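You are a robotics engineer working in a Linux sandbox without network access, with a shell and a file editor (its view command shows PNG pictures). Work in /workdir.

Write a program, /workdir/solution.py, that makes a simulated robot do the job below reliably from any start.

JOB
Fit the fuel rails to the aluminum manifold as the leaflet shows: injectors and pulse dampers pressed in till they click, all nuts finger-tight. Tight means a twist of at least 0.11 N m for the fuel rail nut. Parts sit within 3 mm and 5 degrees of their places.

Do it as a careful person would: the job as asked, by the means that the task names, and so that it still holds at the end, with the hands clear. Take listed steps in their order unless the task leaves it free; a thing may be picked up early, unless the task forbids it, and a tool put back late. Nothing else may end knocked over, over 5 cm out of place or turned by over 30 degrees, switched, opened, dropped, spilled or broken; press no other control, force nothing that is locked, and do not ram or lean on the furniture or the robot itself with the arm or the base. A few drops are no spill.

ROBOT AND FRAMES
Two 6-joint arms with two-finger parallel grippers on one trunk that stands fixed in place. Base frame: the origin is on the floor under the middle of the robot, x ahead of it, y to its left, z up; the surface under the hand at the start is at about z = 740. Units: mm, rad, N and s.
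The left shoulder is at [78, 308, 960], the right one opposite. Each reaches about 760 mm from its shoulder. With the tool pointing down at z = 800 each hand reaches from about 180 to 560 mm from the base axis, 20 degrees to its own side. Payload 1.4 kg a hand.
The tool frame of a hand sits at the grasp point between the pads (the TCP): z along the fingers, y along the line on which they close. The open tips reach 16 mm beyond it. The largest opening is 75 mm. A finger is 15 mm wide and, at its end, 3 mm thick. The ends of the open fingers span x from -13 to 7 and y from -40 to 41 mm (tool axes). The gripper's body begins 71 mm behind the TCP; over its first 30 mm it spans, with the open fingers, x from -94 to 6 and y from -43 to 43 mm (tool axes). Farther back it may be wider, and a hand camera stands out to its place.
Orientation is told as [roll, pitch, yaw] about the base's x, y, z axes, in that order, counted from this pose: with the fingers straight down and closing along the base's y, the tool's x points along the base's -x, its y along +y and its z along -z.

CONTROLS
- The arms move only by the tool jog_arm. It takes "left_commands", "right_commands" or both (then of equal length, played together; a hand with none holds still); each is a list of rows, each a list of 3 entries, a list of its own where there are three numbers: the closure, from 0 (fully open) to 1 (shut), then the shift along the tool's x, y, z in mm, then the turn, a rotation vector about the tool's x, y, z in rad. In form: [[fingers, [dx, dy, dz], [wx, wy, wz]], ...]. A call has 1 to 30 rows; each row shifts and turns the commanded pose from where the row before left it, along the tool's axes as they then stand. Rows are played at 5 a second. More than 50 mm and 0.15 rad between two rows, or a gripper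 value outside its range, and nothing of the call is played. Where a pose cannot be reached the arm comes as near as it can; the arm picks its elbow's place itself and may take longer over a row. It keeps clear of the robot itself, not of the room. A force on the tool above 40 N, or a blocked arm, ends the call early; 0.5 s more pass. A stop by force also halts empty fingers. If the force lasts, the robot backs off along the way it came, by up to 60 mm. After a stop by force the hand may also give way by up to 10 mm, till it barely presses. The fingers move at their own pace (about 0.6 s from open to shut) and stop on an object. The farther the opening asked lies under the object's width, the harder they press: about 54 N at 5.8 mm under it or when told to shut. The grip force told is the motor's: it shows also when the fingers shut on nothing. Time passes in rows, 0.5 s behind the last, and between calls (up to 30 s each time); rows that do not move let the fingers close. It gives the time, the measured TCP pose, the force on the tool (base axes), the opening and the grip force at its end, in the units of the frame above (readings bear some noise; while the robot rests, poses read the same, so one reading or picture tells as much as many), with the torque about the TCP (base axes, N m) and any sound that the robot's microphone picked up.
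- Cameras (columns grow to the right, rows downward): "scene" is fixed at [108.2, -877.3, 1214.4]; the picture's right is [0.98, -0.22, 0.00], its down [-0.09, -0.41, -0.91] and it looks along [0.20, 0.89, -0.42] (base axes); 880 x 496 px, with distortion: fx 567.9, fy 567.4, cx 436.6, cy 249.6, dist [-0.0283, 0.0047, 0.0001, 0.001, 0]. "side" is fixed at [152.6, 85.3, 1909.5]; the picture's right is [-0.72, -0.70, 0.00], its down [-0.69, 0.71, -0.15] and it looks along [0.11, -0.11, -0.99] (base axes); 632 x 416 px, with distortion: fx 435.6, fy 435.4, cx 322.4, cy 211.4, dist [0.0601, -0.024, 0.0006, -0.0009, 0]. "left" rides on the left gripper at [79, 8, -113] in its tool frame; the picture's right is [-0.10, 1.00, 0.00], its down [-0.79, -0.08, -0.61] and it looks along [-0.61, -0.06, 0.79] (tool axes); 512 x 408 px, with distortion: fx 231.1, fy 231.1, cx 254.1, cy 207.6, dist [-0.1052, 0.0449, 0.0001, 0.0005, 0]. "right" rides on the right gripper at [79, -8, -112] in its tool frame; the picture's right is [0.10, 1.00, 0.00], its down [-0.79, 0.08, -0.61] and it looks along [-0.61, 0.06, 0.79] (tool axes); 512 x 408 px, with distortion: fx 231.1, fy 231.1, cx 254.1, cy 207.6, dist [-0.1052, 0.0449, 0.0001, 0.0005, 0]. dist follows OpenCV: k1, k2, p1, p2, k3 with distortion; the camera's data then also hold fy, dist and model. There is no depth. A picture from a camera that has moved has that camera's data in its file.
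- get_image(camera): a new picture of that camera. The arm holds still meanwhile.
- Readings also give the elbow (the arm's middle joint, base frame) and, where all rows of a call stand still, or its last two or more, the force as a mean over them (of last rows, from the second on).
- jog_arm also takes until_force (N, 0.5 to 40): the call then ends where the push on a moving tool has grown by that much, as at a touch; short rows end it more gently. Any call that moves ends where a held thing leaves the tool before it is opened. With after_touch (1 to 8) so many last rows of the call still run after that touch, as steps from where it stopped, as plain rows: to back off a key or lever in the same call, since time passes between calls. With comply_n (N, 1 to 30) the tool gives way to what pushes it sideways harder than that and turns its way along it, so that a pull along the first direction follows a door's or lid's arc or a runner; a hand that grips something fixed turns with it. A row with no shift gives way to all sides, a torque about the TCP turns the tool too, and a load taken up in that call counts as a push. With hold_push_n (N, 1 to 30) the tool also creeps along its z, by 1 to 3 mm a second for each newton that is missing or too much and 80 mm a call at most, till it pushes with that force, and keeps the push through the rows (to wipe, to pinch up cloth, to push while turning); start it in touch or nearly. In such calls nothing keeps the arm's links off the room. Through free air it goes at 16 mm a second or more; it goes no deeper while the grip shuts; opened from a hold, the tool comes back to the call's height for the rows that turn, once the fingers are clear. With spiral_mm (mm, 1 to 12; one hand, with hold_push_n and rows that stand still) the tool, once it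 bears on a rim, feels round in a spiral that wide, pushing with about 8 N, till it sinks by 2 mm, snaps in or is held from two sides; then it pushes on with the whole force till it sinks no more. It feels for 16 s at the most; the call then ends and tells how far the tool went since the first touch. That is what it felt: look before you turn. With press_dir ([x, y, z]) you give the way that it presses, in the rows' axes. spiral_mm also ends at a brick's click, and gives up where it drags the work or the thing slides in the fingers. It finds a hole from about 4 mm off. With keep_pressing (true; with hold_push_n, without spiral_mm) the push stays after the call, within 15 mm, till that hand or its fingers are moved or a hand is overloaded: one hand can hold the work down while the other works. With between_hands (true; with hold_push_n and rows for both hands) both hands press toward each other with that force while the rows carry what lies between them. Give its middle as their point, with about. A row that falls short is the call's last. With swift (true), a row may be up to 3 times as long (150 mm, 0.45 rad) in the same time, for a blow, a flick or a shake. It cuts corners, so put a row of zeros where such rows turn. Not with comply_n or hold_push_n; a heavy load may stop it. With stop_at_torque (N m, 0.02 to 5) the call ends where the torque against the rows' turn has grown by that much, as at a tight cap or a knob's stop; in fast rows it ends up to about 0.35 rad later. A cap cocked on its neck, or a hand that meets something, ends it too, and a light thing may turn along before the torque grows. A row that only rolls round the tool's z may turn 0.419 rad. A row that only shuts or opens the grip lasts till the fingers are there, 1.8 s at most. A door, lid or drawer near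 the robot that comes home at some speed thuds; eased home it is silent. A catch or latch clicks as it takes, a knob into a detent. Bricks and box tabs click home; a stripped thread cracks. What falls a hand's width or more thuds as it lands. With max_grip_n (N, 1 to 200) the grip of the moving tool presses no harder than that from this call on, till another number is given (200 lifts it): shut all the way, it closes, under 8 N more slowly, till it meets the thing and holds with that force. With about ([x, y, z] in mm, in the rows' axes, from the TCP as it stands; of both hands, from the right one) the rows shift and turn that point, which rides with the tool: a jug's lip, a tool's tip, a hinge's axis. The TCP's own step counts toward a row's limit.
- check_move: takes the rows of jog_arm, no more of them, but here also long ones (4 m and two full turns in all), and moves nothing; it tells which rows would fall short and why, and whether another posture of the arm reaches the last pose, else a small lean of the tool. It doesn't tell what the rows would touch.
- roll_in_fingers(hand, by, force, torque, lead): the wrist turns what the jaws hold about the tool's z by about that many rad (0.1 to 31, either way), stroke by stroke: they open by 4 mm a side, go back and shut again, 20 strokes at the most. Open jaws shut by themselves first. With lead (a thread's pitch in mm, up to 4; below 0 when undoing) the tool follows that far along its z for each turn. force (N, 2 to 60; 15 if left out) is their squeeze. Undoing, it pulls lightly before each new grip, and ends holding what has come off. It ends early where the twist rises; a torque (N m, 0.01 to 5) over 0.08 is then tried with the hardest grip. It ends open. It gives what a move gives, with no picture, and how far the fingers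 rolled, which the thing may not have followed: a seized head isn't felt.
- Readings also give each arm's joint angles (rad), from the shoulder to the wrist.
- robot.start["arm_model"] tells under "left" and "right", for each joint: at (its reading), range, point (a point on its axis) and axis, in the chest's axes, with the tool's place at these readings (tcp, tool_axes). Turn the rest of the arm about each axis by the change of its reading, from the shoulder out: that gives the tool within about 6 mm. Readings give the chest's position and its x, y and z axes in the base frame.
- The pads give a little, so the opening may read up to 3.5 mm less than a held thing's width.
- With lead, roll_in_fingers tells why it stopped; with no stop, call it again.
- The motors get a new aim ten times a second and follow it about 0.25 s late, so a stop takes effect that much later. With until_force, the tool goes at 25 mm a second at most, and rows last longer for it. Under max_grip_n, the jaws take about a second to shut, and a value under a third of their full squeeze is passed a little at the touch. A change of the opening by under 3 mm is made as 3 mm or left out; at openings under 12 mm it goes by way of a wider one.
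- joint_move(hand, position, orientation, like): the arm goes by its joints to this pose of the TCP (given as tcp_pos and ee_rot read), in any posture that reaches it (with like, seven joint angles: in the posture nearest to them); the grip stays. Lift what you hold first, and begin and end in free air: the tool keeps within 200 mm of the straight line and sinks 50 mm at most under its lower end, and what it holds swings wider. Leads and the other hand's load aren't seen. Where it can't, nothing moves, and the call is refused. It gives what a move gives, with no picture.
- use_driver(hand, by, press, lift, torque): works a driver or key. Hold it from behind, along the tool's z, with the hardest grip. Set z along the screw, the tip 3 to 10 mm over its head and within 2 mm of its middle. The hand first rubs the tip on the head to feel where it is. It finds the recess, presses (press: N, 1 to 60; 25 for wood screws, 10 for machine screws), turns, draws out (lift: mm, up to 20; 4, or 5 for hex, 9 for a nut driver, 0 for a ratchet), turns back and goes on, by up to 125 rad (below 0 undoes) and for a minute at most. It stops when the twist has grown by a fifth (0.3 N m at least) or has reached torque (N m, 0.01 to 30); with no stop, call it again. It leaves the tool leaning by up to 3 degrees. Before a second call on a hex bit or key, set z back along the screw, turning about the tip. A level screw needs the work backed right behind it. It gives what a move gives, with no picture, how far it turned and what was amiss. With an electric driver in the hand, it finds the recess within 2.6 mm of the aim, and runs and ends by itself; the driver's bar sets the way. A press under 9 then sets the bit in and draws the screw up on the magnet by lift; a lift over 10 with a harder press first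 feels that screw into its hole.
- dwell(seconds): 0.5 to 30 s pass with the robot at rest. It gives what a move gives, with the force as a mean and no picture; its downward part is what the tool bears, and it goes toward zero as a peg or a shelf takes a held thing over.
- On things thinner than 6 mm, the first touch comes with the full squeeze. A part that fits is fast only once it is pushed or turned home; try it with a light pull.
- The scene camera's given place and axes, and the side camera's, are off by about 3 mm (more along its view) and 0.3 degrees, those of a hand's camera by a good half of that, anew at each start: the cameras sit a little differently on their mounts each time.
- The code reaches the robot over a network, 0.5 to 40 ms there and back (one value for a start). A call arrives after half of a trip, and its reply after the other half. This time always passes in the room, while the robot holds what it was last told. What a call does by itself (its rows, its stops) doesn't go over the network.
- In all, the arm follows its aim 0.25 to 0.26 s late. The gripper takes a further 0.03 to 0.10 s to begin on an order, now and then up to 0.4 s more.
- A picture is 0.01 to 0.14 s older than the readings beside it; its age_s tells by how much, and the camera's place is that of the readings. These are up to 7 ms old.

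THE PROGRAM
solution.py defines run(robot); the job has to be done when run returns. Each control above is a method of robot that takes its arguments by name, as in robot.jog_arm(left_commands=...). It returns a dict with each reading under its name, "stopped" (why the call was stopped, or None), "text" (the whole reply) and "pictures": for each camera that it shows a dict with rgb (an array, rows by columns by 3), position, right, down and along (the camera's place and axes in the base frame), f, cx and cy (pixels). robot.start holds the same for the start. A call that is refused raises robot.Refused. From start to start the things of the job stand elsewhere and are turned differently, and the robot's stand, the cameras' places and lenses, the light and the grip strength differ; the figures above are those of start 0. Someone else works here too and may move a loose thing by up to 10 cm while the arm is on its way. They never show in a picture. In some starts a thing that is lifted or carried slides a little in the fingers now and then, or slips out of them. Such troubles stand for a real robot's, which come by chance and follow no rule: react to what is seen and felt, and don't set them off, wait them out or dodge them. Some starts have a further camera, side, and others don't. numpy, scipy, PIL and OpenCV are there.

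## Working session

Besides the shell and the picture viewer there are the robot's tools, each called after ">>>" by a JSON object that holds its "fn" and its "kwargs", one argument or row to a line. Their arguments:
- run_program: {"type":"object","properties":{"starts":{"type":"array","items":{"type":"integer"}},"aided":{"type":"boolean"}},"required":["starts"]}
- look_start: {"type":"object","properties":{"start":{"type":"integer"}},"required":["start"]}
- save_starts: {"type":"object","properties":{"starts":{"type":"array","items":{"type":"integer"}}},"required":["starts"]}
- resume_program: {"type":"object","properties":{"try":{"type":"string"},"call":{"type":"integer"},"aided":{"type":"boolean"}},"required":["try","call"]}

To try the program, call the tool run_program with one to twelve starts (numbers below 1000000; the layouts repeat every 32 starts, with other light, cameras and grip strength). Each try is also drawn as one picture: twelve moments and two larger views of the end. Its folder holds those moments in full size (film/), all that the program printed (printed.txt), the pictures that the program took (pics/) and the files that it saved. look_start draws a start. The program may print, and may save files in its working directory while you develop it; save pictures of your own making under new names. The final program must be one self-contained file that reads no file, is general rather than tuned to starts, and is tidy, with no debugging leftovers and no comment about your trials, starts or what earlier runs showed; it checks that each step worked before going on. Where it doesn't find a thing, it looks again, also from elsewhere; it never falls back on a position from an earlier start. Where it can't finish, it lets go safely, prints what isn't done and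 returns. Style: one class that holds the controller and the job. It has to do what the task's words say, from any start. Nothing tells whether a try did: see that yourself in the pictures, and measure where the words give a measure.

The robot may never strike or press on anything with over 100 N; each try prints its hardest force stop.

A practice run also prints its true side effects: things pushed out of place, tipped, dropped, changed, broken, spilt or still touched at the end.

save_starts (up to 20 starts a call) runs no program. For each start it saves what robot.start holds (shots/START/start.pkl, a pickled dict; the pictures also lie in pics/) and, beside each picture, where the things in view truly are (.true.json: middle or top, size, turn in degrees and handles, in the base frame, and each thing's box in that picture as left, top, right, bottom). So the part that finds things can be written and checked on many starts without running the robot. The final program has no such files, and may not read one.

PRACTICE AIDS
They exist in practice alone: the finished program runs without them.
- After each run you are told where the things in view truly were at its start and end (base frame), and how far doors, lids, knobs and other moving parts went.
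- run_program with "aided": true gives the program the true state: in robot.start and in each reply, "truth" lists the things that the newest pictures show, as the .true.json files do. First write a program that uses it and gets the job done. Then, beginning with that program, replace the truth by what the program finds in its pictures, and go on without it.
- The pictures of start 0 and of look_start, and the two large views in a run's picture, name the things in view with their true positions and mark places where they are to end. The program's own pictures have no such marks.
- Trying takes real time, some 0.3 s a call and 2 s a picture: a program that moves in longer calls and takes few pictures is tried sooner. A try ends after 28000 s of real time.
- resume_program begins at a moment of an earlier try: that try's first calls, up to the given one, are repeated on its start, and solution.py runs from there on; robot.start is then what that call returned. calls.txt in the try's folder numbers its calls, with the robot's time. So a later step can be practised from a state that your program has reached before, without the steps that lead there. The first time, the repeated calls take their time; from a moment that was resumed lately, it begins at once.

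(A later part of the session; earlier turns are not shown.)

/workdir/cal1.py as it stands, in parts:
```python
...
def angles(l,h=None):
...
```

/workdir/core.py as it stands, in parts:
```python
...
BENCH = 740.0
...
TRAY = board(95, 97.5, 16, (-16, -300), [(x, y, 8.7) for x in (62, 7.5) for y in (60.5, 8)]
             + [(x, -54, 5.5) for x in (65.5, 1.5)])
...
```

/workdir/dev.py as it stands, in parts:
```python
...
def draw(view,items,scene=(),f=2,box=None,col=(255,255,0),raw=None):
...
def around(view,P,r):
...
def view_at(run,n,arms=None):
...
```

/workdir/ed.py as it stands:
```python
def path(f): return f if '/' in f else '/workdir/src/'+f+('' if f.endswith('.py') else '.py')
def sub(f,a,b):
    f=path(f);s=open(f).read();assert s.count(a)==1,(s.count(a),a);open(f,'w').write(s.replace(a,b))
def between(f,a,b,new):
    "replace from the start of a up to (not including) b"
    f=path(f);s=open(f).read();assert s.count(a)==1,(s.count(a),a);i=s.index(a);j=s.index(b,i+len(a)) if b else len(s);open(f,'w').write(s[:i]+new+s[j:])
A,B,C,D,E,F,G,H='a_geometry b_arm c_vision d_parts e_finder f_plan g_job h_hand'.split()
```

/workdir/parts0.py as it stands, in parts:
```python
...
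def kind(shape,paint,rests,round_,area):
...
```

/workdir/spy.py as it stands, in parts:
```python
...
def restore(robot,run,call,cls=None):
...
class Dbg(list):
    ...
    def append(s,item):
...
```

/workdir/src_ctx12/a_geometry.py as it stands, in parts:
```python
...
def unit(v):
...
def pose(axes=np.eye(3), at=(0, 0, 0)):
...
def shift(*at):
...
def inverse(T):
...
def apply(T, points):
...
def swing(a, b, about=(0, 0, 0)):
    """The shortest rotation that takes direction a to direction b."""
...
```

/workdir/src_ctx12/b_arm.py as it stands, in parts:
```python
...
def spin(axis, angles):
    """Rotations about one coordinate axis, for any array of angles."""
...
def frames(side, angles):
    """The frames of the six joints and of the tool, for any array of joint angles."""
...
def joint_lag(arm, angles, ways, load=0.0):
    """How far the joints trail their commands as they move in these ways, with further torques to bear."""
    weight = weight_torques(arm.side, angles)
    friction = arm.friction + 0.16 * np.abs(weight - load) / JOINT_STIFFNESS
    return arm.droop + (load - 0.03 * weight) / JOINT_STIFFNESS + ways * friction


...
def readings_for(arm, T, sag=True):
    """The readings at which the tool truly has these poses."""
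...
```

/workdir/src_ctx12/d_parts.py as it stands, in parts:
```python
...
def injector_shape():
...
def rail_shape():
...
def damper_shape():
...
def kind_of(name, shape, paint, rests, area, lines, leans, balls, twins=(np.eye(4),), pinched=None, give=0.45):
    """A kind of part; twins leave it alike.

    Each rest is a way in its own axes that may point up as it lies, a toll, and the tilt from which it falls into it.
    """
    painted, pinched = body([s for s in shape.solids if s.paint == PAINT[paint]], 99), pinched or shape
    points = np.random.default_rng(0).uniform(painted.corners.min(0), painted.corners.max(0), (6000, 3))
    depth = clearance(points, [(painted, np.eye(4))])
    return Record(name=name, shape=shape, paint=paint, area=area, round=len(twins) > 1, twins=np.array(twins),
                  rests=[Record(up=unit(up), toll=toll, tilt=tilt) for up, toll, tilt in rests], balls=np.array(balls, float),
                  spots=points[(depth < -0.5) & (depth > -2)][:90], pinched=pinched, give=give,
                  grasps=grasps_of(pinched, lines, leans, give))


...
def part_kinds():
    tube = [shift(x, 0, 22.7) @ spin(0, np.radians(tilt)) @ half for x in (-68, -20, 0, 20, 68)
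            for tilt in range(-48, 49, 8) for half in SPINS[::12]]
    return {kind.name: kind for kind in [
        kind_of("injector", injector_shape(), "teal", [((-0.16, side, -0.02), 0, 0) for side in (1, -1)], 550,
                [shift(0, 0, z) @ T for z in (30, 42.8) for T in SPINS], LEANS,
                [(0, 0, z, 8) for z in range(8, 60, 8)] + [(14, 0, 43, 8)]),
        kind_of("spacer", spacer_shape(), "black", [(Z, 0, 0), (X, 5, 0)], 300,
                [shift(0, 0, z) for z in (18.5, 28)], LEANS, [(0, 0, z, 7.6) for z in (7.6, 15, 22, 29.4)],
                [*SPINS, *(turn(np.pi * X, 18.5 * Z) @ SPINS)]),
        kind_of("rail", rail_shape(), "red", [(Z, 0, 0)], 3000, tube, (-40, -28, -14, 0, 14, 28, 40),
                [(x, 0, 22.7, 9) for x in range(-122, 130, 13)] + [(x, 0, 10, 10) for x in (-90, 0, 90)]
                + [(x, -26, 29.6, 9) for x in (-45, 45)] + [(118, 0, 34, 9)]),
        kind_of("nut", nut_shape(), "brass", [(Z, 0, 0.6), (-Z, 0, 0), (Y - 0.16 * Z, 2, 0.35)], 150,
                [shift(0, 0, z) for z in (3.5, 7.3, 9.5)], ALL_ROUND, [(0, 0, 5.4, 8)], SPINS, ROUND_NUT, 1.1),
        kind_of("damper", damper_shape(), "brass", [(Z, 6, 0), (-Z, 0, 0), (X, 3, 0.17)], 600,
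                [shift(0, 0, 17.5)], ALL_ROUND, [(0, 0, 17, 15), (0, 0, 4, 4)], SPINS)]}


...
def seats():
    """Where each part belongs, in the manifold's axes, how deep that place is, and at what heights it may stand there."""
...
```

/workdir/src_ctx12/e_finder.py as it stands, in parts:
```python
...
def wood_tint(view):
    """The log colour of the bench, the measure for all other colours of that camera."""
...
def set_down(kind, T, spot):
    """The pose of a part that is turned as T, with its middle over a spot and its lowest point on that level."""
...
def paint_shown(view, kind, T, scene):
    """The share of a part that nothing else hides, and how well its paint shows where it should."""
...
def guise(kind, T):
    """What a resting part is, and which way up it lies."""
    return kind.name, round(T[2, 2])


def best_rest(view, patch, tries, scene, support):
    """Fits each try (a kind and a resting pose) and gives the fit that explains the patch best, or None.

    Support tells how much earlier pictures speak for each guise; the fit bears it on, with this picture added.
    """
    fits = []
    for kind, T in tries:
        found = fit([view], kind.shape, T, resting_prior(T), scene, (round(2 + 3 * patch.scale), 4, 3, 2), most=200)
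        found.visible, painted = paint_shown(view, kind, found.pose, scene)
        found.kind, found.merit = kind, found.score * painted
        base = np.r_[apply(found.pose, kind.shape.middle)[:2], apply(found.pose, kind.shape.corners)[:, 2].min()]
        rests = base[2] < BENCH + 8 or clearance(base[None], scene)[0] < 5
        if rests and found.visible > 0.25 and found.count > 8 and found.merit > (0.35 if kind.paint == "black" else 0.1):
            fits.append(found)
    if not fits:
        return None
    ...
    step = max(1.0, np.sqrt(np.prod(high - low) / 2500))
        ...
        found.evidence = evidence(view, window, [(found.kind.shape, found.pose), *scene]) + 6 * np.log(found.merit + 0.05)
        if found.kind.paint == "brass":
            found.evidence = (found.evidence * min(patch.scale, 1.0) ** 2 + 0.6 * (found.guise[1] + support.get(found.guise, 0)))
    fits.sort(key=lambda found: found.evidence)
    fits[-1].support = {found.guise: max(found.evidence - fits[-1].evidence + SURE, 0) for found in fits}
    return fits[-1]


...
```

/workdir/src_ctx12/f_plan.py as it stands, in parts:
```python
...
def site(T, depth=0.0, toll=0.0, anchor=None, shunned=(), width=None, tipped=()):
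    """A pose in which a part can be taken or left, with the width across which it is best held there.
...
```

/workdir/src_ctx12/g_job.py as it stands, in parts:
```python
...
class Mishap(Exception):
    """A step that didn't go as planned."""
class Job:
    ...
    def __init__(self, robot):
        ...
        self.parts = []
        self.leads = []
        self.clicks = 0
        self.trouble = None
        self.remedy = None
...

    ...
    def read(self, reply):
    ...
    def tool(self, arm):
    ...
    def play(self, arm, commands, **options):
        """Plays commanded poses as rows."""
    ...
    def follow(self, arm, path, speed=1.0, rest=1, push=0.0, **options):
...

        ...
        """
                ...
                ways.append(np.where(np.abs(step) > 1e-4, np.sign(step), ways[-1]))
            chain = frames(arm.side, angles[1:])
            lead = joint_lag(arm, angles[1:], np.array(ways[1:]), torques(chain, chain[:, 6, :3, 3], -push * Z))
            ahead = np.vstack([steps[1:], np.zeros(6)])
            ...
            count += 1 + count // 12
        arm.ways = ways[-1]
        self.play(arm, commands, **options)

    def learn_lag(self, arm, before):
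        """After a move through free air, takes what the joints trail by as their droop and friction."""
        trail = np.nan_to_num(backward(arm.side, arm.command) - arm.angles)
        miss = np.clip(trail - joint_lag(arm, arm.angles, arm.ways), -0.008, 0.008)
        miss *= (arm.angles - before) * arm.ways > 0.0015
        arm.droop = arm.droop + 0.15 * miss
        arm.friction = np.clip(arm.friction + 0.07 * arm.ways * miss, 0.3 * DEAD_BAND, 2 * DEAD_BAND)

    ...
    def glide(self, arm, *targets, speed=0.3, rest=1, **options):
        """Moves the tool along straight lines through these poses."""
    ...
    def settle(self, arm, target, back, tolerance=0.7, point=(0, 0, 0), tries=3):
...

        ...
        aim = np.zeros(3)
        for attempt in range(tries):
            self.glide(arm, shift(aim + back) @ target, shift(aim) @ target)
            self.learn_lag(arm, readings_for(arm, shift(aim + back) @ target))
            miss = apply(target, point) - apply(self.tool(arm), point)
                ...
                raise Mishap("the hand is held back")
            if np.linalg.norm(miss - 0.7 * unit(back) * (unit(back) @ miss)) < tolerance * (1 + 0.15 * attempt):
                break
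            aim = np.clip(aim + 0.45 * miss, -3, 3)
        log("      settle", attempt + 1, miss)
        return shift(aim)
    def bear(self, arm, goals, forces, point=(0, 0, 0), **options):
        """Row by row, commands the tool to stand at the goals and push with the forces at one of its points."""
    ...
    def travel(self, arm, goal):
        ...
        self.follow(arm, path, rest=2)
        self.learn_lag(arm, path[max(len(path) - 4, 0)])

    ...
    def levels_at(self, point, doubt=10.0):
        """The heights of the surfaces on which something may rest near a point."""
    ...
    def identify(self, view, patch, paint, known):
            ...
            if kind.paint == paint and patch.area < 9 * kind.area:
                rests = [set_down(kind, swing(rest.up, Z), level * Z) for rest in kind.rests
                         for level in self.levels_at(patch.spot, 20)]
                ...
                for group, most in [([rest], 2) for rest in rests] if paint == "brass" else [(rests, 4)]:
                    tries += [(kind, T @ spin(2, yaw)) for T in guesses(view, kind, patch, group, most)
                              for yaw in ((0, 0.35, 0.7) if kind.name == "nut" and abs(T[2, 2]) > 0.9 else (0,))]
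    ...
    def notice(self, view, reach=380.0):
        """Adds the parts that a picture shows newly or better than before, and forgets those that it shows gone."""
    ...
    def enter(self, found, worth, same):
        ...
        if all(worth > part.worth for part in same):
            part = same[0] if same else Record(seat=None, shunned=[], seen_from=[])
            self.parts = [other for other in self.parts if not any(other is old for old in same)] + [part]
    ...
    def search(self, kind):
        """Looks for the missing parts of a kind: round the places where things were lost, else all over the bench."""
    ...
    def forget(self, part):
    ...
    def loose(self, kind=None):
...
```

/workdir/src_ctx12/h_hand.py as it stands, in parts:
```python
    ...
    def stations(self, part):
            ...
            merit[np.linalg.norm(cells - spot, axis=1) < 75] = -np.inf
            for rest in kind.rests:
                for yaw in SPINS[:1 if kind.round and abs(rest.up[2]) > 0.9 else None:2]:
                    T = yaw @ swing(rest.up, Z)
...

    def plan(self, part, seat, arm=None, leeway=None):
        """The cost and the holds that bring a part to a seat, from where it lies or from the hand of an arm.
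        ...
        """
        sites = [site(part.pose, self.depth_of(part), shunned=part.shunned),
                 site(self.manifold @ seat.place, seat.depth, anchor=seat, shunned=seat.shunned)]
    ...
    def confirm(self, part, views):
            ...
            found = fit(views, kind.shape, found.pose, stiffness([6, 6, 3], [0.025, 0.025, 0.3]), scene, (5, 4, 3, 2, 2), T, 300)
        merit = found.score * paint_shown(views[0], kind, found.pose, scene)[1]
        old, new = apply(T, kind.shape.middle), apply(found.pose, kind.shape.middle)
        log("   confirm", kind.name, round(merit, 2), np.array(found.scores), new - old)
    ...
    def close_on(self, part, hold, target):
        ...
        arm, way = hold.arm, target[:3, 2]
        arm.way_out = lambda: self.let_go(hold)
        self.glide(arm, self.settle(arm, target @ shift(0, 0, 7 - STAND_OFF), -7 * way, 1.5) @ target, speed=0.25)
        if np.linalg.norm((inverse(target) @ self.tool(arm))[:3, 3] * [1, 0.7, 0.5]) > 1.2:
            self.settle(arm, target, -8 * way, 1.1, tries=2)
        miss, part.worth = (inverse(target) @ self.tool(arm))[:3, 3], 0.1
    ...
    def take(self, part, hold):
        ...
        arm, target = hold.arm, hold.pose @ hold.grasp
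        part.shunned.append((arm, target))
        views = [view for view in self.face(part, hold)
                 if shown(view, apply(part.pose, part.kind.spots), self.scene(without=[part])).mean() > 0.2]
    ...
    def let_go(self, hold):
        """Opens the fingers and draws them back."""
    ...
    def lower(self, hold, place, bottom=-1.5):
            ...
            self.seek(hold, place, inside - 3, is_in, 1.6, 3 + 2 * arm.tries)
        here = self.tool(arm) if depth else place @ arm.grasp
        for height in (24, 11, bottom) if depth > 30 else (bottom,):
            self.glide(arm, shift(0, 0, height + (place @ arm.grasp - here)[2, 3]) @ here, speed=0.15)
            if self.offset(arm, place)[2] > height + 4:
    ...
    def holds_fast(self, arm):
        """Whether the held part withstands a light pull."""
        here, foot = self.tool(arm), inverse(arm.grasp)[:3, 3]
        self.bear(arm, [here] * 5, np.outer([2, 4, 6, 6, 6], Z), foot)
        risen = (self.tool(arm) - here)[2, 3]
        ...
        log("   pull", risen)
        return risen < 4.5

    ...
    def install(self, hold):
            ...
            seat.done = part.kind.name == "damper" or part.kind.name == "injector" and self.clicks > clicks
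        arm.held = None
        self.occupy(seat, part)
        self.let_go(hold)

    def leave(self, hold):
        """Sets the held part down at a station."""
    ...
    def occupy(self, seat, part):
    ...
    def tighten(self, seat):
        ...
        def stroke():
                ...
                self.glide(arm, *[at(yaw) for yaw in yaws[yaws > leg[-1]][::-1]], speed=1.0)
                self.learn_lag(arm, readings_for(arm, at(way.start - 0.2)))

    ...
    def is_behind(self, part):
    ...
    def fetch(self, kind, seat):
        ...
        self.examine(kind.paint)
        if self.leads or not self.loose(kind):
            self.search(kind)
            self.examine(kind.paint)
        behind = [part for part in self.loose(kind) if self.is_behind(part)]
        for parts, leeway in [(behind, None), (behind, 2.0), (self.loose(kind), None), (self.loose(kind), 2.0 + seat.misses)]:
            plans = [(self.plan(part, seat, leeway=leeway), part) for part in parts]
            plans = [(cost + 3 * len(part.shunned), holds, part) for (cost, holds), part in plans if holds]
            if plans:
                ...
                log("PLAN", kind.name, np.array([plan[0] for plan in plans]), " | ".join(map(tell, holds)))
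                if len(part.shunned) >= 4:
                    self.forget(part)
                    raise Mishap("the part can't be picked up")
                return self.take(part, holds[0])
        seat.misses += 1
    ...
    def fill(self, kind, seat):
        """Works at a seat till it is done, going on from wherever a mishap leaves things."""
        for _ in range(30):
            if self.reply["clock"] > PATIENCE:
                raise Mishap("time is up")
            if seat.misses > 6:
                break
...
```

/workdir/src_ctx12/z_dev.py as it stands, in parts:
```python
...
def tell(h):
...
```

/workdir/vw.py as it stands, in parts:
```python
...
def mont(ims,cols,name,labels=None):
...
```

```bash
cd /workdir; for s in $(seq 32 43); do echo $s $(grep -c MISHAP runs/038_start$s/out.txt) $(grep -c Traceback runs/038_start$s/out.txt) $(tail -1 runs/038_start$s/out.txt) $(grep CHECKPOINT runs/038_start$s/out.txt | awk '{printf "%s ", $1}'); done; grep -l Traceback runs/03[3-7]*/out.txt; cat dev.py | head -60; cat build.py; cat t15.py
```

```text
32 4 0 2549 #1252 END 4307 s real 131 s cpu 188 883 1156 1254 2450 2544
33 3 0 2744 #1367 END 4618 s real 148 s cpu 199 948 1103 1183 2622 2735
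34 30 0 1066 #586 END 1132 s real 141 s cpu 199
35 3 0 2843 #1355 END 4907 s real 170 s cpu 182 954 1130 1214 2757 2834
36 23 0 3511 #1794 END 5911 s real 161 s cpu 180 956 1159 1420 3373 3506
37 10 0 3258 #1612 END 6092 s real 203 s cpu 170 968 1122 1208 2482 3254
38 6 0 2793 #1381 END 4753 s real 265 s cpu 181 871 1391 1478 2688 2788
39 31 0 1652 #888 END 1676 s real 178 s cpu 195 960
40 12 0 1490 #739 END 1627 s real 285 s cpu 202
41 15 0 1199 #740 END 1294 s real 68 s cpu 164
42 3 0 2454 #1208 END 4314 s real 132 s cpu 206 969 1111 1192 2378 2450
43 6 0 2906 #1374 END 4886 s real 258 s cpu 160 892 1380 1471 2835 2902
import subprocess,pickle,sys,time,os
exec(open('/workdir/build.py').read())
from core import *
from vw import *
np.set_printoptions(precision=2,suppress=True,linewidth=170)
def draw(view,items,scene=(),f=2,box=None,col=(255,255,0),raw=None):
    x0,y0,x1,y1=box or (0,0,*view.size)
    im=zoom(np.clip(view.image if raw is None else raw,0,255).astype(np.uint8),x0,y0,x1,y1,f).copy()
    for k,(shape,T) in enumerate(items):
        e=outline(view,shape,T,[*scene,*[it for j,it in enumerate(items) if j!=k]],3000)
        for u in (project(view,apply(T,e.points))-[x0,y0]+.5)*f-.5:
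            cv2.circle(im,(int(u[0]*16),int(u[1]*16)),8,col,-1,cv2.LINE_AA,4)
    return im
def around(view,P,r):
    u=project(view,P);x=int(np.clip(u[0]-r,0,view.size[0]-2*r));y=int(np.clip(u[1]-r,0,view.size[1]-2*r));return (x,y,x+2*r,y+2*r)
def motions(B,alt):
    DP=np.zeros((len(alt),len(B.points),3))
    for i,s in enumerate(B.solids):
        m=np.flatnonzero(B.owners==i)
        if not len(m): continue
        a,b=s.edges[:,0],s.edges[:,1];t=np.clip(((B.points[m][:,None]-a)*(b-a)).sum(2)/((b-a)**2).sum(1),0,1)
        j=np.linalg.norm(a+t[...,None]*(b-a)-B.points[m][:,None],axis=2).argmin(1);t=t[np.arange(len(m)),j][:,None]
        for k,S in enumerate(alt):
            c=S[i].corners
            if c.shape==s.corners.shape and np.allclose(c,s.corners): continue
            d=lambda p:c[np.linalg.norm(p[:,None]-c,axis=2).argmin(1)]-p
            DP[k,m]=np.clip(((1-t)*d(a[j])+t*d(b[j]))/.05,-3,3)
    return DP
def calibrate(make,P,free,groups,iters=5,reaches=(4,3,2,2,2),sig=2.0,verbose=True):
    """groups: list of Record(views,pose,prior,scene); refines shape parameters and each group's pose."""
    P=dict(P);P00=dict(P)
    for g in groups: g.mean=getattr(g,'mean',g.pose)
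    for it in range(iters):
        reach=reaches[min(it,len(reaches)-1)];B=make(P);alt=[make({**P,k:P[k]+.05}).solids for k in free];n=len(free)
        DP=motions(B,alt)
        H=np.eye(n)/sig**2;b=-np.array([P[k]-P00[k] for k in free])/sig**2;sc=[]
        for g in groups:
            r=fit(g.views,B,g.pose,g.prior,getattr(g,'scene',()),reaches=(reach,reach),mean=g.mean,most=1200);g.pose=r.pose;g.score=r.score;sc.append(r.score)
            A=np.zeros((6+n,6+n));c=np.zeros(6+n);A[:6,:6]=g.prior;c[:6]=-g.prior@difference(g.pose,g.mean)
            for v in g.views:
                e=outline(v,B,g.pose,getattr(g,'scene',()),1200)
                if len(e.rows)<4: continue
                f=find_edges(v,e,g.pose,reach);J=slopes(v,apply(g.pose,e.points),f.normal,g.pose[:3,3]);own=B.owners[e.rows]
                Js=np.einsum('nj,knj->nk',J[:,:3]@g.pose[:3,:3],DP[:,e.rows])
                J=np.c_[J,Js];w=e.weights*f.strength/(1+(f.offset/(reach/3))**2)**2
                A+=J.T@(J*w[:,None]);c+=J.T@(w*f.offset)
            K=A[6:,:6]@np.linalg.inv(A[:6,:6]);H+=A[6:,6:]-K@A[:6,6:];b+=c[6:]-K@c[:6]
        d=np.linalg.solve(H,b)*1.3
        for k,x in zip(free,d): P[k]+=x
        if verbose: print('score',round(np.mean(sc),3),'step',round(np.abs(d).max(),2))
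    sd=np.sqrt(np.diag(np.linalg.inv(H)))
    print(' '.join(f'{k}={P[k]:.2f}({s:.2f})' for k,s in zip(free,sd)))
    return P
def views_of(run,f='views.pkl'):
    arms,man,V=pickle.load(open(f'/workdir/runs/{run}/{f}','rb'))
    for v in V:
        v.image=v.image.astype(np.float32);v.likeness={};v.arm=[a for a in arms if a.name==v.name][0]
        v.pose=true_frames(v.arm,v.angles,v.pull)[6]@true_mount(v.arm);v.own=hand_scene(inverse(true_mount(v.arm)),getattr(v,'opening',75))
    return arms,man,V
def u8(v,g=1): return np.clip(v.image*g,0,255).astype(np.uint8)
import glob,sys,os
src=''.join(open(f).read() for f in sorted(glob.glob('/workdir/src/*.py')))
if open('/workdir/core.py').read()!=src: open('/workdir/core.py','w').write(src)
"smoke test of the whole flow on the kinematic stand-in, with blind vision"
from t7 import *
from fake import Fake
n=int(sys.argv[1]);j=world(n);F=Fake(n)
for p in j.parts: p.seen_from=[Z]*3;p.support={}
for name,spots in(('damper',[(300,-420),(330,-480)]),('nut',[(380,-450),(260,-380),(420,-500),(300,330)])):
    k=j.kinds[name]
    for xy in spots[len(j.loose(k)):]: j.parts.append(Record(kind=k,pose=shift(*xy,740),seat=None,shunned=[],merit=1,worth=1,seen_from=[Z]*3,support={}))
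V=view_at('034_start0',numbers('034_start0')[30],j.arms);V.wood=wood_tint(V)
class R:
    start=F.start;Refused=F.Refused;calls=0
    def jog_arm(s,**k):
        s.calls+=1;r=F.jog_arm(**k)
        for a in j.arms:
            if a.closure==1: r[a.name+'_gripper_width']=j.w
        if j.snap: r['text']='heard: snap';j.snap=0
        return r
j.robot=R();j.bench=j.manifold;j.clicks=0;j.leads=[];j.trouble=None;j.snap=0;j.w=12.5;j.read(F.start)
for a in j.arms: a.command=a.tool;a.way_out=None;a.tries=0;a.held=None;a.friction=a.friction*.01
class J(Job):
    def look(s,arm): return V
    def confirm(s,p,v): return np.eye(4)
    def measure_grasp(s,*a): return True
    def anchor_seen(s,*a): return np.eye(4)
    def notice(s,v):
        for p in s.parts: p.worth=1
    def close_on(s,p,h,t): s.w=h.width;Job.close_on(s,p,h,t)
    def press(s,*a): s.snap=s.arms[0].held is None or 1;Job.press(s,*a);return -1
    def holds_fast(s,a): Job.holds_fast(s,a);s.k=getattr(s,'k',0)+1;return s.k%3==0
    def sight_seated(s,seat,v):
        p=seat.part
        try: Job.sight_seated(s,seat,v)
        except Mishap: s.leads=[];s.parts.append(p);seat.part=p
        p.pose=s.manifold@seat.place@shift(0,0,seat.heights[0]+3*(p.kind.name=='rail'));return np.eye(4)
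    def tighten(s,seat):
        s.w=12.5;s.attempt(Job.tighten,s,seat);seat.done=True
    def get_bearings(s): pass
j.__class__=J;j.remedy=None;core.keep=lambda v:0
for name,row in j.seats.items():
    for seat in row[:len(row)//2]: j.fill(j.kinds[name],seat)
```

```bash
cd /workdir; cat > p1.py <<'EOF'
from ed import *
# lag learning
sub(G,"""        arm.ways = ways[-1]
        self.play(arm, commands, **options)

    def learn_lag(self, arm, before):""","""        last_leg = np.cumprod((ways[:0:-1] == ways[-1]), axis=0)[::-1]
        arm.ways, arm.moved = ways[-1], np.abs((steps * last_leg).sum(0)) > 0.0015
        self.play(arm, commands, **options)

    def learn_lag(self, arm):""")
sub(G,"""        miss = np.clip(trail - joint_lag(arm, arm.angles, arm.ways), -0.008, 0.008)
        miss *= (arm.angles - before) * arm.ways > 0.0015
        arm.droop = arm.droop + 0.15 * miss
""","""        miss = np.clip(trail - joint_lag(arm, arm.angles, arm.ways), -0.012, 0.012) * arm.moved
        arm.droop = 0.92 * arm.droop + 0.25 * miss
""")
sub(B,"arm.friction + 0.16 *","arm.friction + 0.13 *")
sub(G,"self.learn_lag(arm, readings_for(arm, shift(aim + back) @ target))","self.learn_lag(arm)")
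sub(G,"self.learn_lag(arm, path[max(len(path) - 4, 0)])","self.learn_lag(arm)")
sub(H,"self.learn_lag(arm, readings_for(arm, at(way.start - 0.2)))","self.learn_lag(arm)")
sub(G,"for attempt in range(tries):\n            self.glide(arm, shift(aim + back)","for attempt in range(tries + 2):\n            self.glide(arm, shift(aim + back)")
sub(G,"""            if np.linalg.norm(miss - 0.7 * unit(back) * (unit(back) @ miss)) < tolerance * (1 + 0.15 * attempt):
                break
            aim = np.clip(aim + 0.45 * miss, -3, 3)
""","""            off = np.linalg.norm(miss - 0.7 * unit(back) * (unit(back) @ miss))
            if off < tolerance * (1 + 0.15 * attempt):
                break
            aim = np.clip(aim + 0.35 * miss, -3, 3)
            if attempt >= tries - 1 and off < 3:
                break
""")
sub(G,"""            chain = frames(arm.side, angles[1:])
            lead = joint_lag(arm, angles[1:], np.array(ways[1:]), torques""","""            ways, chain = np.array(ways), frames(arm.side, angles[1:])
            lead = joint_lag(arm, angles[1:], ways[1:], torques""")
# pull test
between(H,"""        here, foot = self.tool(arm), inverse(arm.grasp)[:3, 3]
        self.bear(arm, [here] * 5""","""        risen =""","""        here = self.tool(arm)
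        self.glide(arm, shift(0, 0, 8) @ here, speed=0.15, push=-3.0)
""")
sub(H,"return risen < 4.5","return risen < 5.5")
# limits
sub(H,"for _ in range(30):","for _ in range(60):")
sub(H,"if seat.misses > 6:","if seat.misses > 9:")
# failed grasps, by place
sub(G,"        self.leads = []\n        self.clicks = 0","        self.leads = []\n        self.grasps_tried = []\n        self.clicks = 0")
sub(G,"Record(seat=None, shunned=[], seen_from=[])","Record(seat=None, seen_from=[])")
sub(H,"shunned=part.shunned),","shunned=self.failures(part)),")
sub(H,"""    def plan(self, part, seat, arm=None, leeway=None):""",'''    def failures(self, part):
        """The arms and tool poses that have failed to bring a part away from where it lies."""
        return [(tried.arm, tried.tool) for tried in self.grasps_tried
                if tried.kind is part.kind and np.linalg.norm(tried.place - apply(part.pose, part.kind.shape.middle)) < 20]

    def plan(self, part, seat, arm=None, leeway=None):''')
sub(H,"        part.shunned.append((arm, target))\n","        self.grasps_tried.append(Record(arm=arm, tool=target, kind=part.kind, place=apply(part.pose, part.kind.shape.middle)))\n")
sub(H,"""        merit = found.score * paint_shown(views[0], kind, found.pose, scene)[1]
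""","""        painted = max(paint_shown(view, kind, found.pose, scene)[1] for view in views)
        merit = found.score * np.clip(0.3 * (len(self.failures(part)) - 1), painted, 1)
""")
sub(H,"""        arm.held = None
        self.occupy(seat, part)
        self.let_go(hold)
""","""        arm.held = None
        self.grasps_tried.pop()
        self.occupy(seat, part)
        self.let_go(hold)
""")
sub(H,"""        self.let_go(hold)
        part.pose, part.shunned, part.seen_from = hold.site.pose if hold.tipped else place, [], []
""","""        self.let_go(hold)
        self.grasps_tried.pop()
        part.pose, part.seen_from = hold.site.pose if hold.tipped else place, []
""")
sub(H,"""        if self.leads or not self.loose(kind):
            self.search(kind)""","""        if self.leads or all(len(self.failures(part)) % 4 == 3 for part in self.loose(kind)):
            self.search(kind)""")
sub(H,"""        behind = [part for part in self.loose(kind) if self.is_behind(part)]
        for parts, leeway in [(behind, None), (behind, 2.0), (self.loose(kind), None), (self.loose(kind), 2.0 + seat.misses)]:
""","""        loose = self.loose(kind)
        behind = [part for part in loose if self.is_behind(part) and len(self.failures(part)) < 4]
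        for parts, leeway in [(behind, None), (behind, 2.0), (loose, None), (loose, min(2.0 + seat.misses, 8.0))]:
""")
sub(H,"3 * len(part.shunned), holds","3 * len(self.failures(part)), holds")
sub(H,"""                if len(part.shunned) >= 4:
                    self.forget(part)
                    raise Mishap("the part can't be picked up")
""","")
EOF
PYTHONPATH=/workdir python3 p1.py; grep -n "part.shunned" src/*.py; sed -n '/^def set_down/,/^def /p;/^def resting_prior/,$p' src/*.py | head -60
```

```text
def set_down(kind, T, spot):
    """The pose of a part that is turned as T, with its middle over a spot and its lowest point on that level."""
    return shift(spot - np.r_[apply(T, kind.shape.middle)[:2], apply(T, kind.shape.corners)[:, 2].min()]) @ T


def climb(merit, poses, spread, count=80, scales=(1, 0.4, 0.15)):
def resting_prior(T, across=6.0):
    """What is known of a part that rests: its height and tilt well, its place and heading roughly."""
    return stiffness([across, across, 1.2], [0.025, 0.025, 0.3])


def levelled(T, height=BENCH):
    return shift(T[0, 3], T[1, 3], height) @ turn(heading(T[:3, 0]) * Z)


def refine_arm(arm, manifold, free=(3.0, 3.0, 0.01)):
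    """Estimates an arm's errors from its sightings of the manifold; gives each sighting's miss in mm.

    The manifold's x, y and yaw are estimated along, within the spreads that free gives.
    """
    angles, pulls, seen, roots = (np.array([getattr(s, name) for s in arm.sightings])
                                  for name in ("angles", "pull", "seen", "root"))

    def misses(x):
        cameras = true_frames(arm, angles, pulls, x[:-3])[:, 6] @ true_mount(arm, x[:-3])
        here = cameras @ seen
        there = nudged(manifold, np.r_[x[-3:-1], 0, 0, 0, x[-1]])
        turns = Rotation.from_matrix(here[:, :3, :3] @ there[:3, :3].T).as_rotvec()
        return np.c_[here[:, :3, 3] - there[:3, 3], turns]

    spread, mean = np.r_[ARM_SPREAD, free], np.r_[arm.expected, 0, 0, 0]
    spread[24:30] = arm.mount_spread
    x = np.r_[arm.errors, 0, 0, 0]
    for tolerance in (100, 10, 4, 4):
        miss = np.einsum("nij,nj->ni", roots, misses(x))
        weight = 1 / np.sqrt(1 + (miss ** 2).sum(1, keepdims=True) / tolerance ** 2)
        J = np.array([((np.einsum("nij,nj->ni", roots, misses(x + 1e-3 * step)) - miss) * weight).ravel() * 1e3
                      for step in np.diag(spread)]).T
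        x -= spread * np.linalg.solve(J.T @ J + np.eye(len(x)), J.T @ (miss * weight).ravel() + (x - mean) / spread)
    arm.errors = x[:-3]
    return np.linalg.norm(misses(x) * [1, 1, 1, 150, 150, 150], axis=1)


# ---------------------------------------------------------------------------
# Planning: the cheapest chain of grasps and set-downs that takes a part to its seat
# ---------------------------------------------------------------------------

STAND_OFF = 30.0  # how far back along the fingers the hand comes from
HOVER = 12.0      # how high a part hangs over the mouth of its place
NUT_GAP = 28.0    # the opening of the fingers as they swing back round a nut


def site(T, depth=0.0, toll=0.0, anchor=None, shunned=(), width=None, tipped=()):
    """A pose in which a part can be taken or left, with the width across which it is best held there.

    Shunned lists the arms and tool poses that failed there. From the tipped poses, the part falls into this one.
    """
    return Record(pose=T, depth=depth, toll=toll, anchor=anchor, shunned=shunned, width=width, tipped=tipped)
```

```bash
cd /workdir; cat > p2.py <<'EOF'
from ed import *
sub(H,"""        arm.held = None
        self.grasps_tried.pop()
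""","""        arm.held = None
        self.brought_away()
""")
sub(H,"        self.grasps_tried.pop()\n","        self.brought_away()\n")
sub(H,"""    def plan(self, part, seat, arm=None, leeway=None):""",'''    def brought_away(self):
        """Forgets the tries at the place from which a part was last taken."""
        self.grasps_tried = [tried for tried in self.grasps_tried
                             if np.linalg.norm(tried.place - self.grasps_tried[-1].place) >= 20]

    def plan(self, part, seat, arm=None, leeway=None):''')
sub(D,"""kind_of("injector", injector_shape(), "teal", [((-0.16, side, -0.02), 0, 0) for side in (1, -1)], 550,
""","""kind_of("injector", injector_shape(), "teal",
                [((-0.16, side, -0.02), 0, 0) for side in (1, -1)] + [((-0.915, 0, 0.404), np.inf, 0)], 550,
""")
sub(D,"""kind_of("rail", rail_shape(), "red", [(Z, 0, 0)], 3000, tube, (-40, -28, -14, 0, 14, 28, 40),
""","""kind_of("rail", rail_shape(), "red",
                [(Z, 0, 0), ((0, 0.739, 0.674), 12, 0), ((0, -1, -0.054), 12, 0), ((-0.05, 0, -1), np.inf, 0)], 3000,
                tube, (-40, -28, -14, 0, 14, 28, 40),
""")
sub(D,"""kind_of("damper", damper_shape(), "brass", [(Z, 6, 0), (-Z, 0, 0), (X, 3, 0.17)], 600,
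""","""kind_of("damper", damper_shape(), "brass",
                [(Z, 6, 0), (-Z, 0, 0), (X, 3, 0.17), ((-0.68, 0, 0.73), np.inf, 0)], 600,
""")
sub(D,"""    Each rest is a way in its own axes that may point up as it lies, a toll, and the tilt from which it falls into it.
""","""    Each rest is a way in its own axes that may point up as it lies, a toll, and the tilt from which it falls into it.
    A toll over 10 marks a rest that is seldom met with.
""")
sub(H,"""            for rest in kind.rests:
                for yaw""","""            for rest in (rest for rest in kind.rests if rest.toll < np.inf):
                for yaw""")
between(G,"""                rests = [set_down(kind, swing(rest.up, Z), level * Z) for rest in kind.rests""","""                    tries += [(kind, T @ spin(2, yaw))""","""                levels = self.levels_at(patch.spot, 20)
                usual, odd = ([set_down(kind, swing(rest.up, Z), level * Z) for rest in kind.rests for level in levels
                               if (rest.toll > 10) == seldom] for seldom in (False, True))
                if kind.name == "spacer" and BENCH + TRAY.height in levels:
                    usual += [shift(0, 0, BENCH + TRAY.height - sunk) for sunk in (7, 14)]
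                groups = [([rest], 2) for rest in usual] if paint == "brass" else [(usual, 4)]
                for group, most in groups + [([rest], 2) for rest in odd]:
""")
sub(E,"return kind.name, round(T[2, 2])","return kind.name, round(2 * T[2, 2]) / 2")
sub(E,"""def best_rest(view""",'''def lies_oddly(kind, T):
    """Whether a part lies in a rest that is seldom met with."""
    axes = slice(2 * kind.round, 3)
    return min(kind.rests, key=lambda rest: np.linalg.norm((rest.up - T[2, :3])[axes])).toll > 10


def best_rest(view''')
sub(E,"""        if found.kind.paint == "brass":
            found.evidence = (found.evidence * min(patch.scale, 1.0) ** 2 + 0.6 * (found.guise[1] + support.get(found.guise, 0)))
""","""        if found.kind.paint == "brass":
            found.evidence = found.evidence * min(patch.scale, 1.0) ** 2 + 0.6 * (found.guise[1] + support.get(found.guise, 0))
        found.evidence -= 1.0 * lies_oddly(found.kind, found.pose)
""")
EOF
PYTHONPATH=/workdir python3 p2.py
cat > t41.py <<'EOF'
"re-run notice on the survey views of run 038 and compare with the old result"
from spy import *
import glob,multiprocessing as mp
def one(s):
    run=f'038_start{s}';call=min(int(re.findall(r'state(\d+)',p)[0]) for p in glob.glob(f'runs/{run}/state*.pkl'))
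    j=restore(None,run,call);old=j.parts;j.parts=[];core.log=lambda *a:0
    N=[int(m) for m in re.findall(r'#(\d+) (?:sweep|   inspect)',open(f'runs/{run}/out.txt').read()) if int(m)<=call]
    t=time.time()
    for n in N[::-1]:
        if not os.path.exists(f'runs/{run}/views/{n}.pkl'): continue
        v=view_at(run,n,j.arms);v.wood=wood_tint(v);j.notice(v)
    out=[f'{s} views {len(N)} old {len(old)} new {len(j.parts)} {time.time()-t:.0f}s']
    mid=lambda p:apply(p.pose,p.kind.shape.middle)
    for p in j.parts:
        q=min(old,key=lambda q:np.linalg.norm(mid(q)-mid(p)))
        if lies_oddly(p.kind,p.pose) or p.kind.name!=q.kind.name or np.linalg.norm(mid(q)-mid(p))>5 or abs(p.pose[2,2]-q.pose[2,2])>.3:
            out.append(f'   {p.kind.name} {mid(p).round()} up {p.pose[2,2]:.2f} odd {lies_oddly(p.kind,p.pose)} m {p.merit:.2f} | old {q.kind.name} {mid(q).round()} up {q.pose[2,2]:.2f} m {q.merit:.2f}')
    return '\n'.join(out)
if __name__=='__main__':
    for r in mp.Pool(2).imap(one,range(32,44)): print(r,flush=True)
EOF
grep -n "def view_at" -A12 vw.py; time python3 t41.py
```

```text
32 views 22 old 17 new 17 8s
   injector [385. 312. 780.] up 1.00 odd True m 0.73 | old injector [385. 312. 780.] up 1.00 m 0.72
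33 views 22 old 18 new 18 11s
34 views 25 old 18 new 18 12s
35 views 20 old 18 new 18 12s
36 views 20 old 18 new 18 12s
37 views 16 old 18 new 18 8s
   damper [ 244. -266.  753.] up 0.73 odd True m 0.73 | old damper [ 244. -264.  755.] up -0.00 m 0.70
38 views 20 old 17 new 17 11s
39 views 24 old 18 new 18 16s
40 views 24 old 18 new 18 14s
41 views 17 old 18 new 18 10s
42 views 23 old 16 new 18 12s
   injector [213. 260. 749.] up -0.01 odd False m 0.43 | old injector [384. 296. 749.] up -0.02 m 0.62
   spacer [ 181. -400.  748.] up -0.00 odd False m 0.16 | old damper [ 207. -433.  754.] up 1.00 m 0.63
43 views 17 old 18 new 18 11s
real	1m16.786s
user	2m29.054s
sys	0m0.923s
```

```bash
cd /workdir; python3 - <<'EOF'
from ed import *
sub(E,"""    return min(kind.rests, key=lambda rest: np.linalg.norm((rest.up - T[2, :3])[axes])).toll > 10
""","""    return any(rest.toll > 10 and np.linalg.norm((rest.up - T[2, :3])[axes]) < 0.15 for rest in kind.rests)
""")
EOF
grep -n "MISHAP\|PLAN\|confirm\|inspect" runs/038_start34/out.txt | cut -c1-170 | sed -n 1,200p | tail -62
```

```text
364: 913 #485    confirm injector 0.23 [0.31] [-1.88  2.81  0.38]
365: 913 #485 MISHAP fetch the part isn't where it was
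366: 913 #485 PLAN injector [18.9] l@[261 568] t91 l34 w29.8 | l@rack[439 304] t0 l57 w29.8 | l@rack[439 304] t0 l24 w16.4 | l@seat[331 133] t0 l24 w16.4
367: 916 #487    confirm injector 0.23 [0.3] [-2.33 -0.33  0.16]
371: 921 #491 MISHAP fetch the fingers didn't meet the part as they should
372: 924 #493 PLAN injector [24.18] l@[259 569] t91 l26 w29.8 | l@rack[381 366] t0 l66 w29.8 | l@rack[381 366] t0 l24 w16.4 | l@seat[331 133] t0 l24 w16.4
373: 926 #495    confirm injector 0.17 [0.23] [-3.36 -6.1   0.23]
374: 926 #495 MISHAP fetch the part isn't where it was
375: 926 #495 PLAN injector [28.59] l@[260 564] t91 l26 w29.8 | l@rack[381 366] t0 l66 w29.8 | l@rack[381 366] t0 l24 w16.4 | l@seat[331 133] t0 l24 w16.4
376: 926 #495 MISHAP fetch the part can't be picked up
380: 938 #501 PLAN injector [10.4] l@[259 564] t91 l34 w29.8 | l@rack[439 304] t0 l57 w29.8 | l@rack[439 304] t0 l24 w16.4 | l@seat[331 133] t0 l24 w16.4
381: 941 #503    confirm injector 0.21 [0.28] [-5.11 -0.78  0.11]
385: 947 #508 MISHAP fetch the fingers didn't meet the part as they should
386: 955 #512    inspect injector [283.56 548.71 749.05] 0.1 {('injector', 0): 12}
388: 960 #516    inspect injector [297.53 539.77 748.98] 0.15 {('injector', 0): 12}
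389: 960 #516 MISHAP fetch no part is within reach
391: 964 #520    inspect injector [292.62 542.17 748.83] 0.13 {('injector', 0): 12}
392: 964 #520 MISHAP fetch no part is within reach
394: 966 #522 PLAN injector [10.6] l@[267 554] t91 l26 w29.8 | l@rack[381 366] t0 l66 w29.8 | l@rack[381 366] t0 l24 w16.4 | l@seat[331 133] t0 l24 w16.4
395: 970 #524    confirm injector 0.08 [0.13] [-2.44 -4.64  0.11]
396: 970 #524 MISHAP fetch the part isn't where it was
397: 970 #524 PLAN injector [13.88] l@[255 562] t91 l34 w29.8 | l@rack[439 366] t0 l57 w29.8 | l@rack[439 366] t0 l24 w16.4 | l@seat[331 133] t0 l24 w16.4
398: 974 #526    confirm injector 0.24 [0.31] [0.31 2.15 0.48]
399: 974 #526 MISHAP fetch the part isn't where it was
400: 974 #526 PLAN injector [19.32] l@[254 561] t91 l34 w29.8 | l@rack[439 304] t0 l57 w29.8 | l@rack[439 304] t0 l24 w16.4 | l@seat[331 133] t0 l24 w16.4
401: 976 #528    confirm injector 0.21 [0.28] [-2.91 -0.47  0.11]
405: 983 #533 MISHAP fetch the fingers didn't meet the part as they should
406: 989 #537    inspect injector [278.75 543.21 749.3 ] 0.15 {('injector', 0): 12}
408: 993 #541    inspect injector [297.68 540.49 748.79] 0.17 {('injector', 0): 12}
409: 993 #541 PLAN injector [10.6] l@[264 549] t91 l35 w29.8 | l@rack[439 366] t0 l57 w29.8 | l@rack[439 366] t0 l24 w16.4 | l@seat[331 133] t0 l24 w16.4
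410: 998 #543    confirm injector 0.1 [0.18] [-3.73 -0.17  0.33]
411: 998 #543 MISHAP fetch the part isn't where it was
412: 998 #543 PLAN injector [14.92] l@[248 556] t91 l26 w29.8 | l@rack[381 366] t0 l66 w29.8 | l@rack[381 366] t0 l24 w16.4 | l@seat[331 133] t0 l24 w16.4
413:1001 #545    confirm injector 0.18 [0.24] [ 0.6  -0.65  0.19]
414:1001 #545 MISHAP fetch the part isn't where it was
415:1001 #545 PLAN injector [19.88] l@[252 556] t91 l34 w29.8 | l@rack[439 366] t0 l57 w29.8 | l@rack[439 366] t0 l24 w16.4 | l@seat[331 133] t0 l24 w16.4
416:1003 #547    confirm injector 0.24 [0.31] [-0.97  1.73  0.45]
417:1003 #547 MISHAP fetch the part isn't where it was
418:1003 #547 PLAN injector [25.14] l@[250 556] t91 l34 w29.8 | l@rack[439 304] t0 l57 w29.8 | l@rack[439 304] t0 l24 w16.4 | l@seat[331 133] t0 l24 w16.4
419:1007 #549    confirm injector 0.21 [0.27] [-2.81  0.16  0.11]
423:1014 #555 MISHAP fetch the fingers didn't meet the part as they should
424:1017 #557 PLAN injector [28.52] l@[247 557] t91 l6 w29.8 | l@[331 544] t91 l6 w29.8 | l@[331 544] t91 l51 w29.8 | l@rack[381 366] t0 l40 w29.8 | l@rack[381 366] t0 l2
425:1017 #557 MISHAP fetch the part can't be picked up
429:1031 #565    inspect injector [276.16 530.43 748.83] 0.17 {('injector', 0): 12}
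430:1031 #565 PLAN injector [10.57] l@[248 548] t91 l26 w29.8 | l@rack[381 366] t0 l66 w29.8 | l@rack[381 366] t0 l24 w16.4 | l@seat[331 133] t0 l24 w16.4
431:1035 #567    confirm injector 0.2 [0.27] [-3.66 -0.97 -0.02]
432:1035 #567 MISHAP fetch the part isn't where it was
433:1035 #567 PLAN injector [14.91] l@[245 549] t91 l35 w29.8 | l@rack[439 366] t0 l57 w29.8 | l@rack[439 366] t0 l24 w16.4 | l@seat[331 133] t0 l24 w16.4
434:1038 #569    confirm injector 0.24 [0.32] [-1.07  2.43  0.43]
435:1038 #569 MISHAP fetch the part isn't where it was
436:1038 #569 PLAN injector [20.45] l@[244 551] t91 l34 w29.8 | l@rack[439 304] t0 l57 w29.8 | l@rack[439 304] t0 l24 w16.4 | l@seat[331 133] t0 l24 w16.4
437:1040 #571    confirm injector 0.22 [0.29] [-2.49 -0.14  0.16]
438:1040 #571 MISHAP fetch the part isn't where it was
439:1040 #571 PLAN injector [25.56] l@[242 552] t91 l26 w29.8 | l@rack[439 366] t0 l66 w29.8 | l@rack[439 366] t0 l24 w16.4 | l@seat[331 133] t0 l24 w16.4
440:1044 #573    confirm injector 0.18 [0.25] [1.94 0.62 0.13]
441:1044 #573 MISHAP fetch the part isn't where it was
442:1044 #573 PLAN injector [28.57] l@[246 549] t91 l6 w29.8 | l@[331 544] t91 l6 w29.8 | l@[331 544] t91 l51 w29.8 | l@rack[381 366] t0 l40 w29.8 | l@rack[381 366] t0 l2
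443:1044 #573 MISHAP fetch the part can't be picked up
449:1059 #583 PLAN injector [10.56] l@[246 546] t91 l26 w29.8 | l@rack[381 366] t0 l66 w29.8 | l@rack[381 366] t0 l24 w16.4 | l@seat[331 133] t0 l24 w16.4
450:1062 #585    confirm injector 0.18 [0.23] [-6.44 -2.18  0.17]
451:1062 #585 MISHAP fetch the part isn't where it was
452:1062 #585 MISHAP assemble the part isn't where it was
```

```bash
cd /workdir; cat > t42.py <<'EOF'
from spy import *
import glob
run='038_start34';call=min(int(re.findall(r'state(\d+)',p)[0]) for p in glob.glob(f'runs/{run}/state*.pkl'))
j=restore(None,run,call);j.grasps_tried=[];mid=lambda p:apply(p.pose,p.kind.shape.middle)
j.parts=[p for p in j.parts if p.kind.name!='injector'];base=list(j.parts);ims=[]
for n in (485,495,503,512,516,520,524,526,537,541,543,565,569):
    j.parts=list(base);v=view_at(run,n,j.arms);v.wood=wood_tint(v);j.notice(v)
    for p in j.parts:
        if p.kind.name=='injector' and mid(p)[1]>480:
            print(n,mid(p).round(),round(p.pose[2,2],2),round(p.merit,2),lies_oddly(p.kind,p.pose));q=p
            ims.append(draw(v,[(p.kind.shape,p.pose)],f=2,box=around(v,mid(p),60)))
    if n==537: keepq=q
j.parts=base+[keepq]
c,H=j.plan(keepq,j.seats['injector'][5]);print(c,[tell(h) for h in H])
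mont(ims,5,'a') if 0 else cv2.imwrite('v/a.png',np.vstack([np.hstack((ims+[0*ims[0]]*10)[k:k+5]) for k in (0,5)])[...,::-1])
EOF
python3 t42.py
```

```text
485 [296. 559. 752.] 0.4 0.48 True
495 [291. 553. 752.] 0.41 0.53 True
503 [291. 553. 752.] 0.4 0.48 True
512 [289. 547. 752.] 0.41 0.32 True
516 [289. 547. 752.] 0.41 0.34 True
520 [290. 546. 752.] 0.41 0.36 True
524 [287. 546. 752.] 0.41 0.52 True
526 [287. 546. 752.] 0.4 0.49 True
537 [285. 540. 752.] 0.41 0.41 True
541 [286. 537. 752.] 0.4 0.13 True
543 [282. 540. 752.] 0.4 0.47 True
565 [280. 534. 752.] 0.41 0.35 True
569 [276. 534. 752.] 0.4 0.48 True
3.6611813703027307 ['l@[256 553] t66 l33 w16.4', 'l@seat[331 133] t0 l33 w16.4']
```

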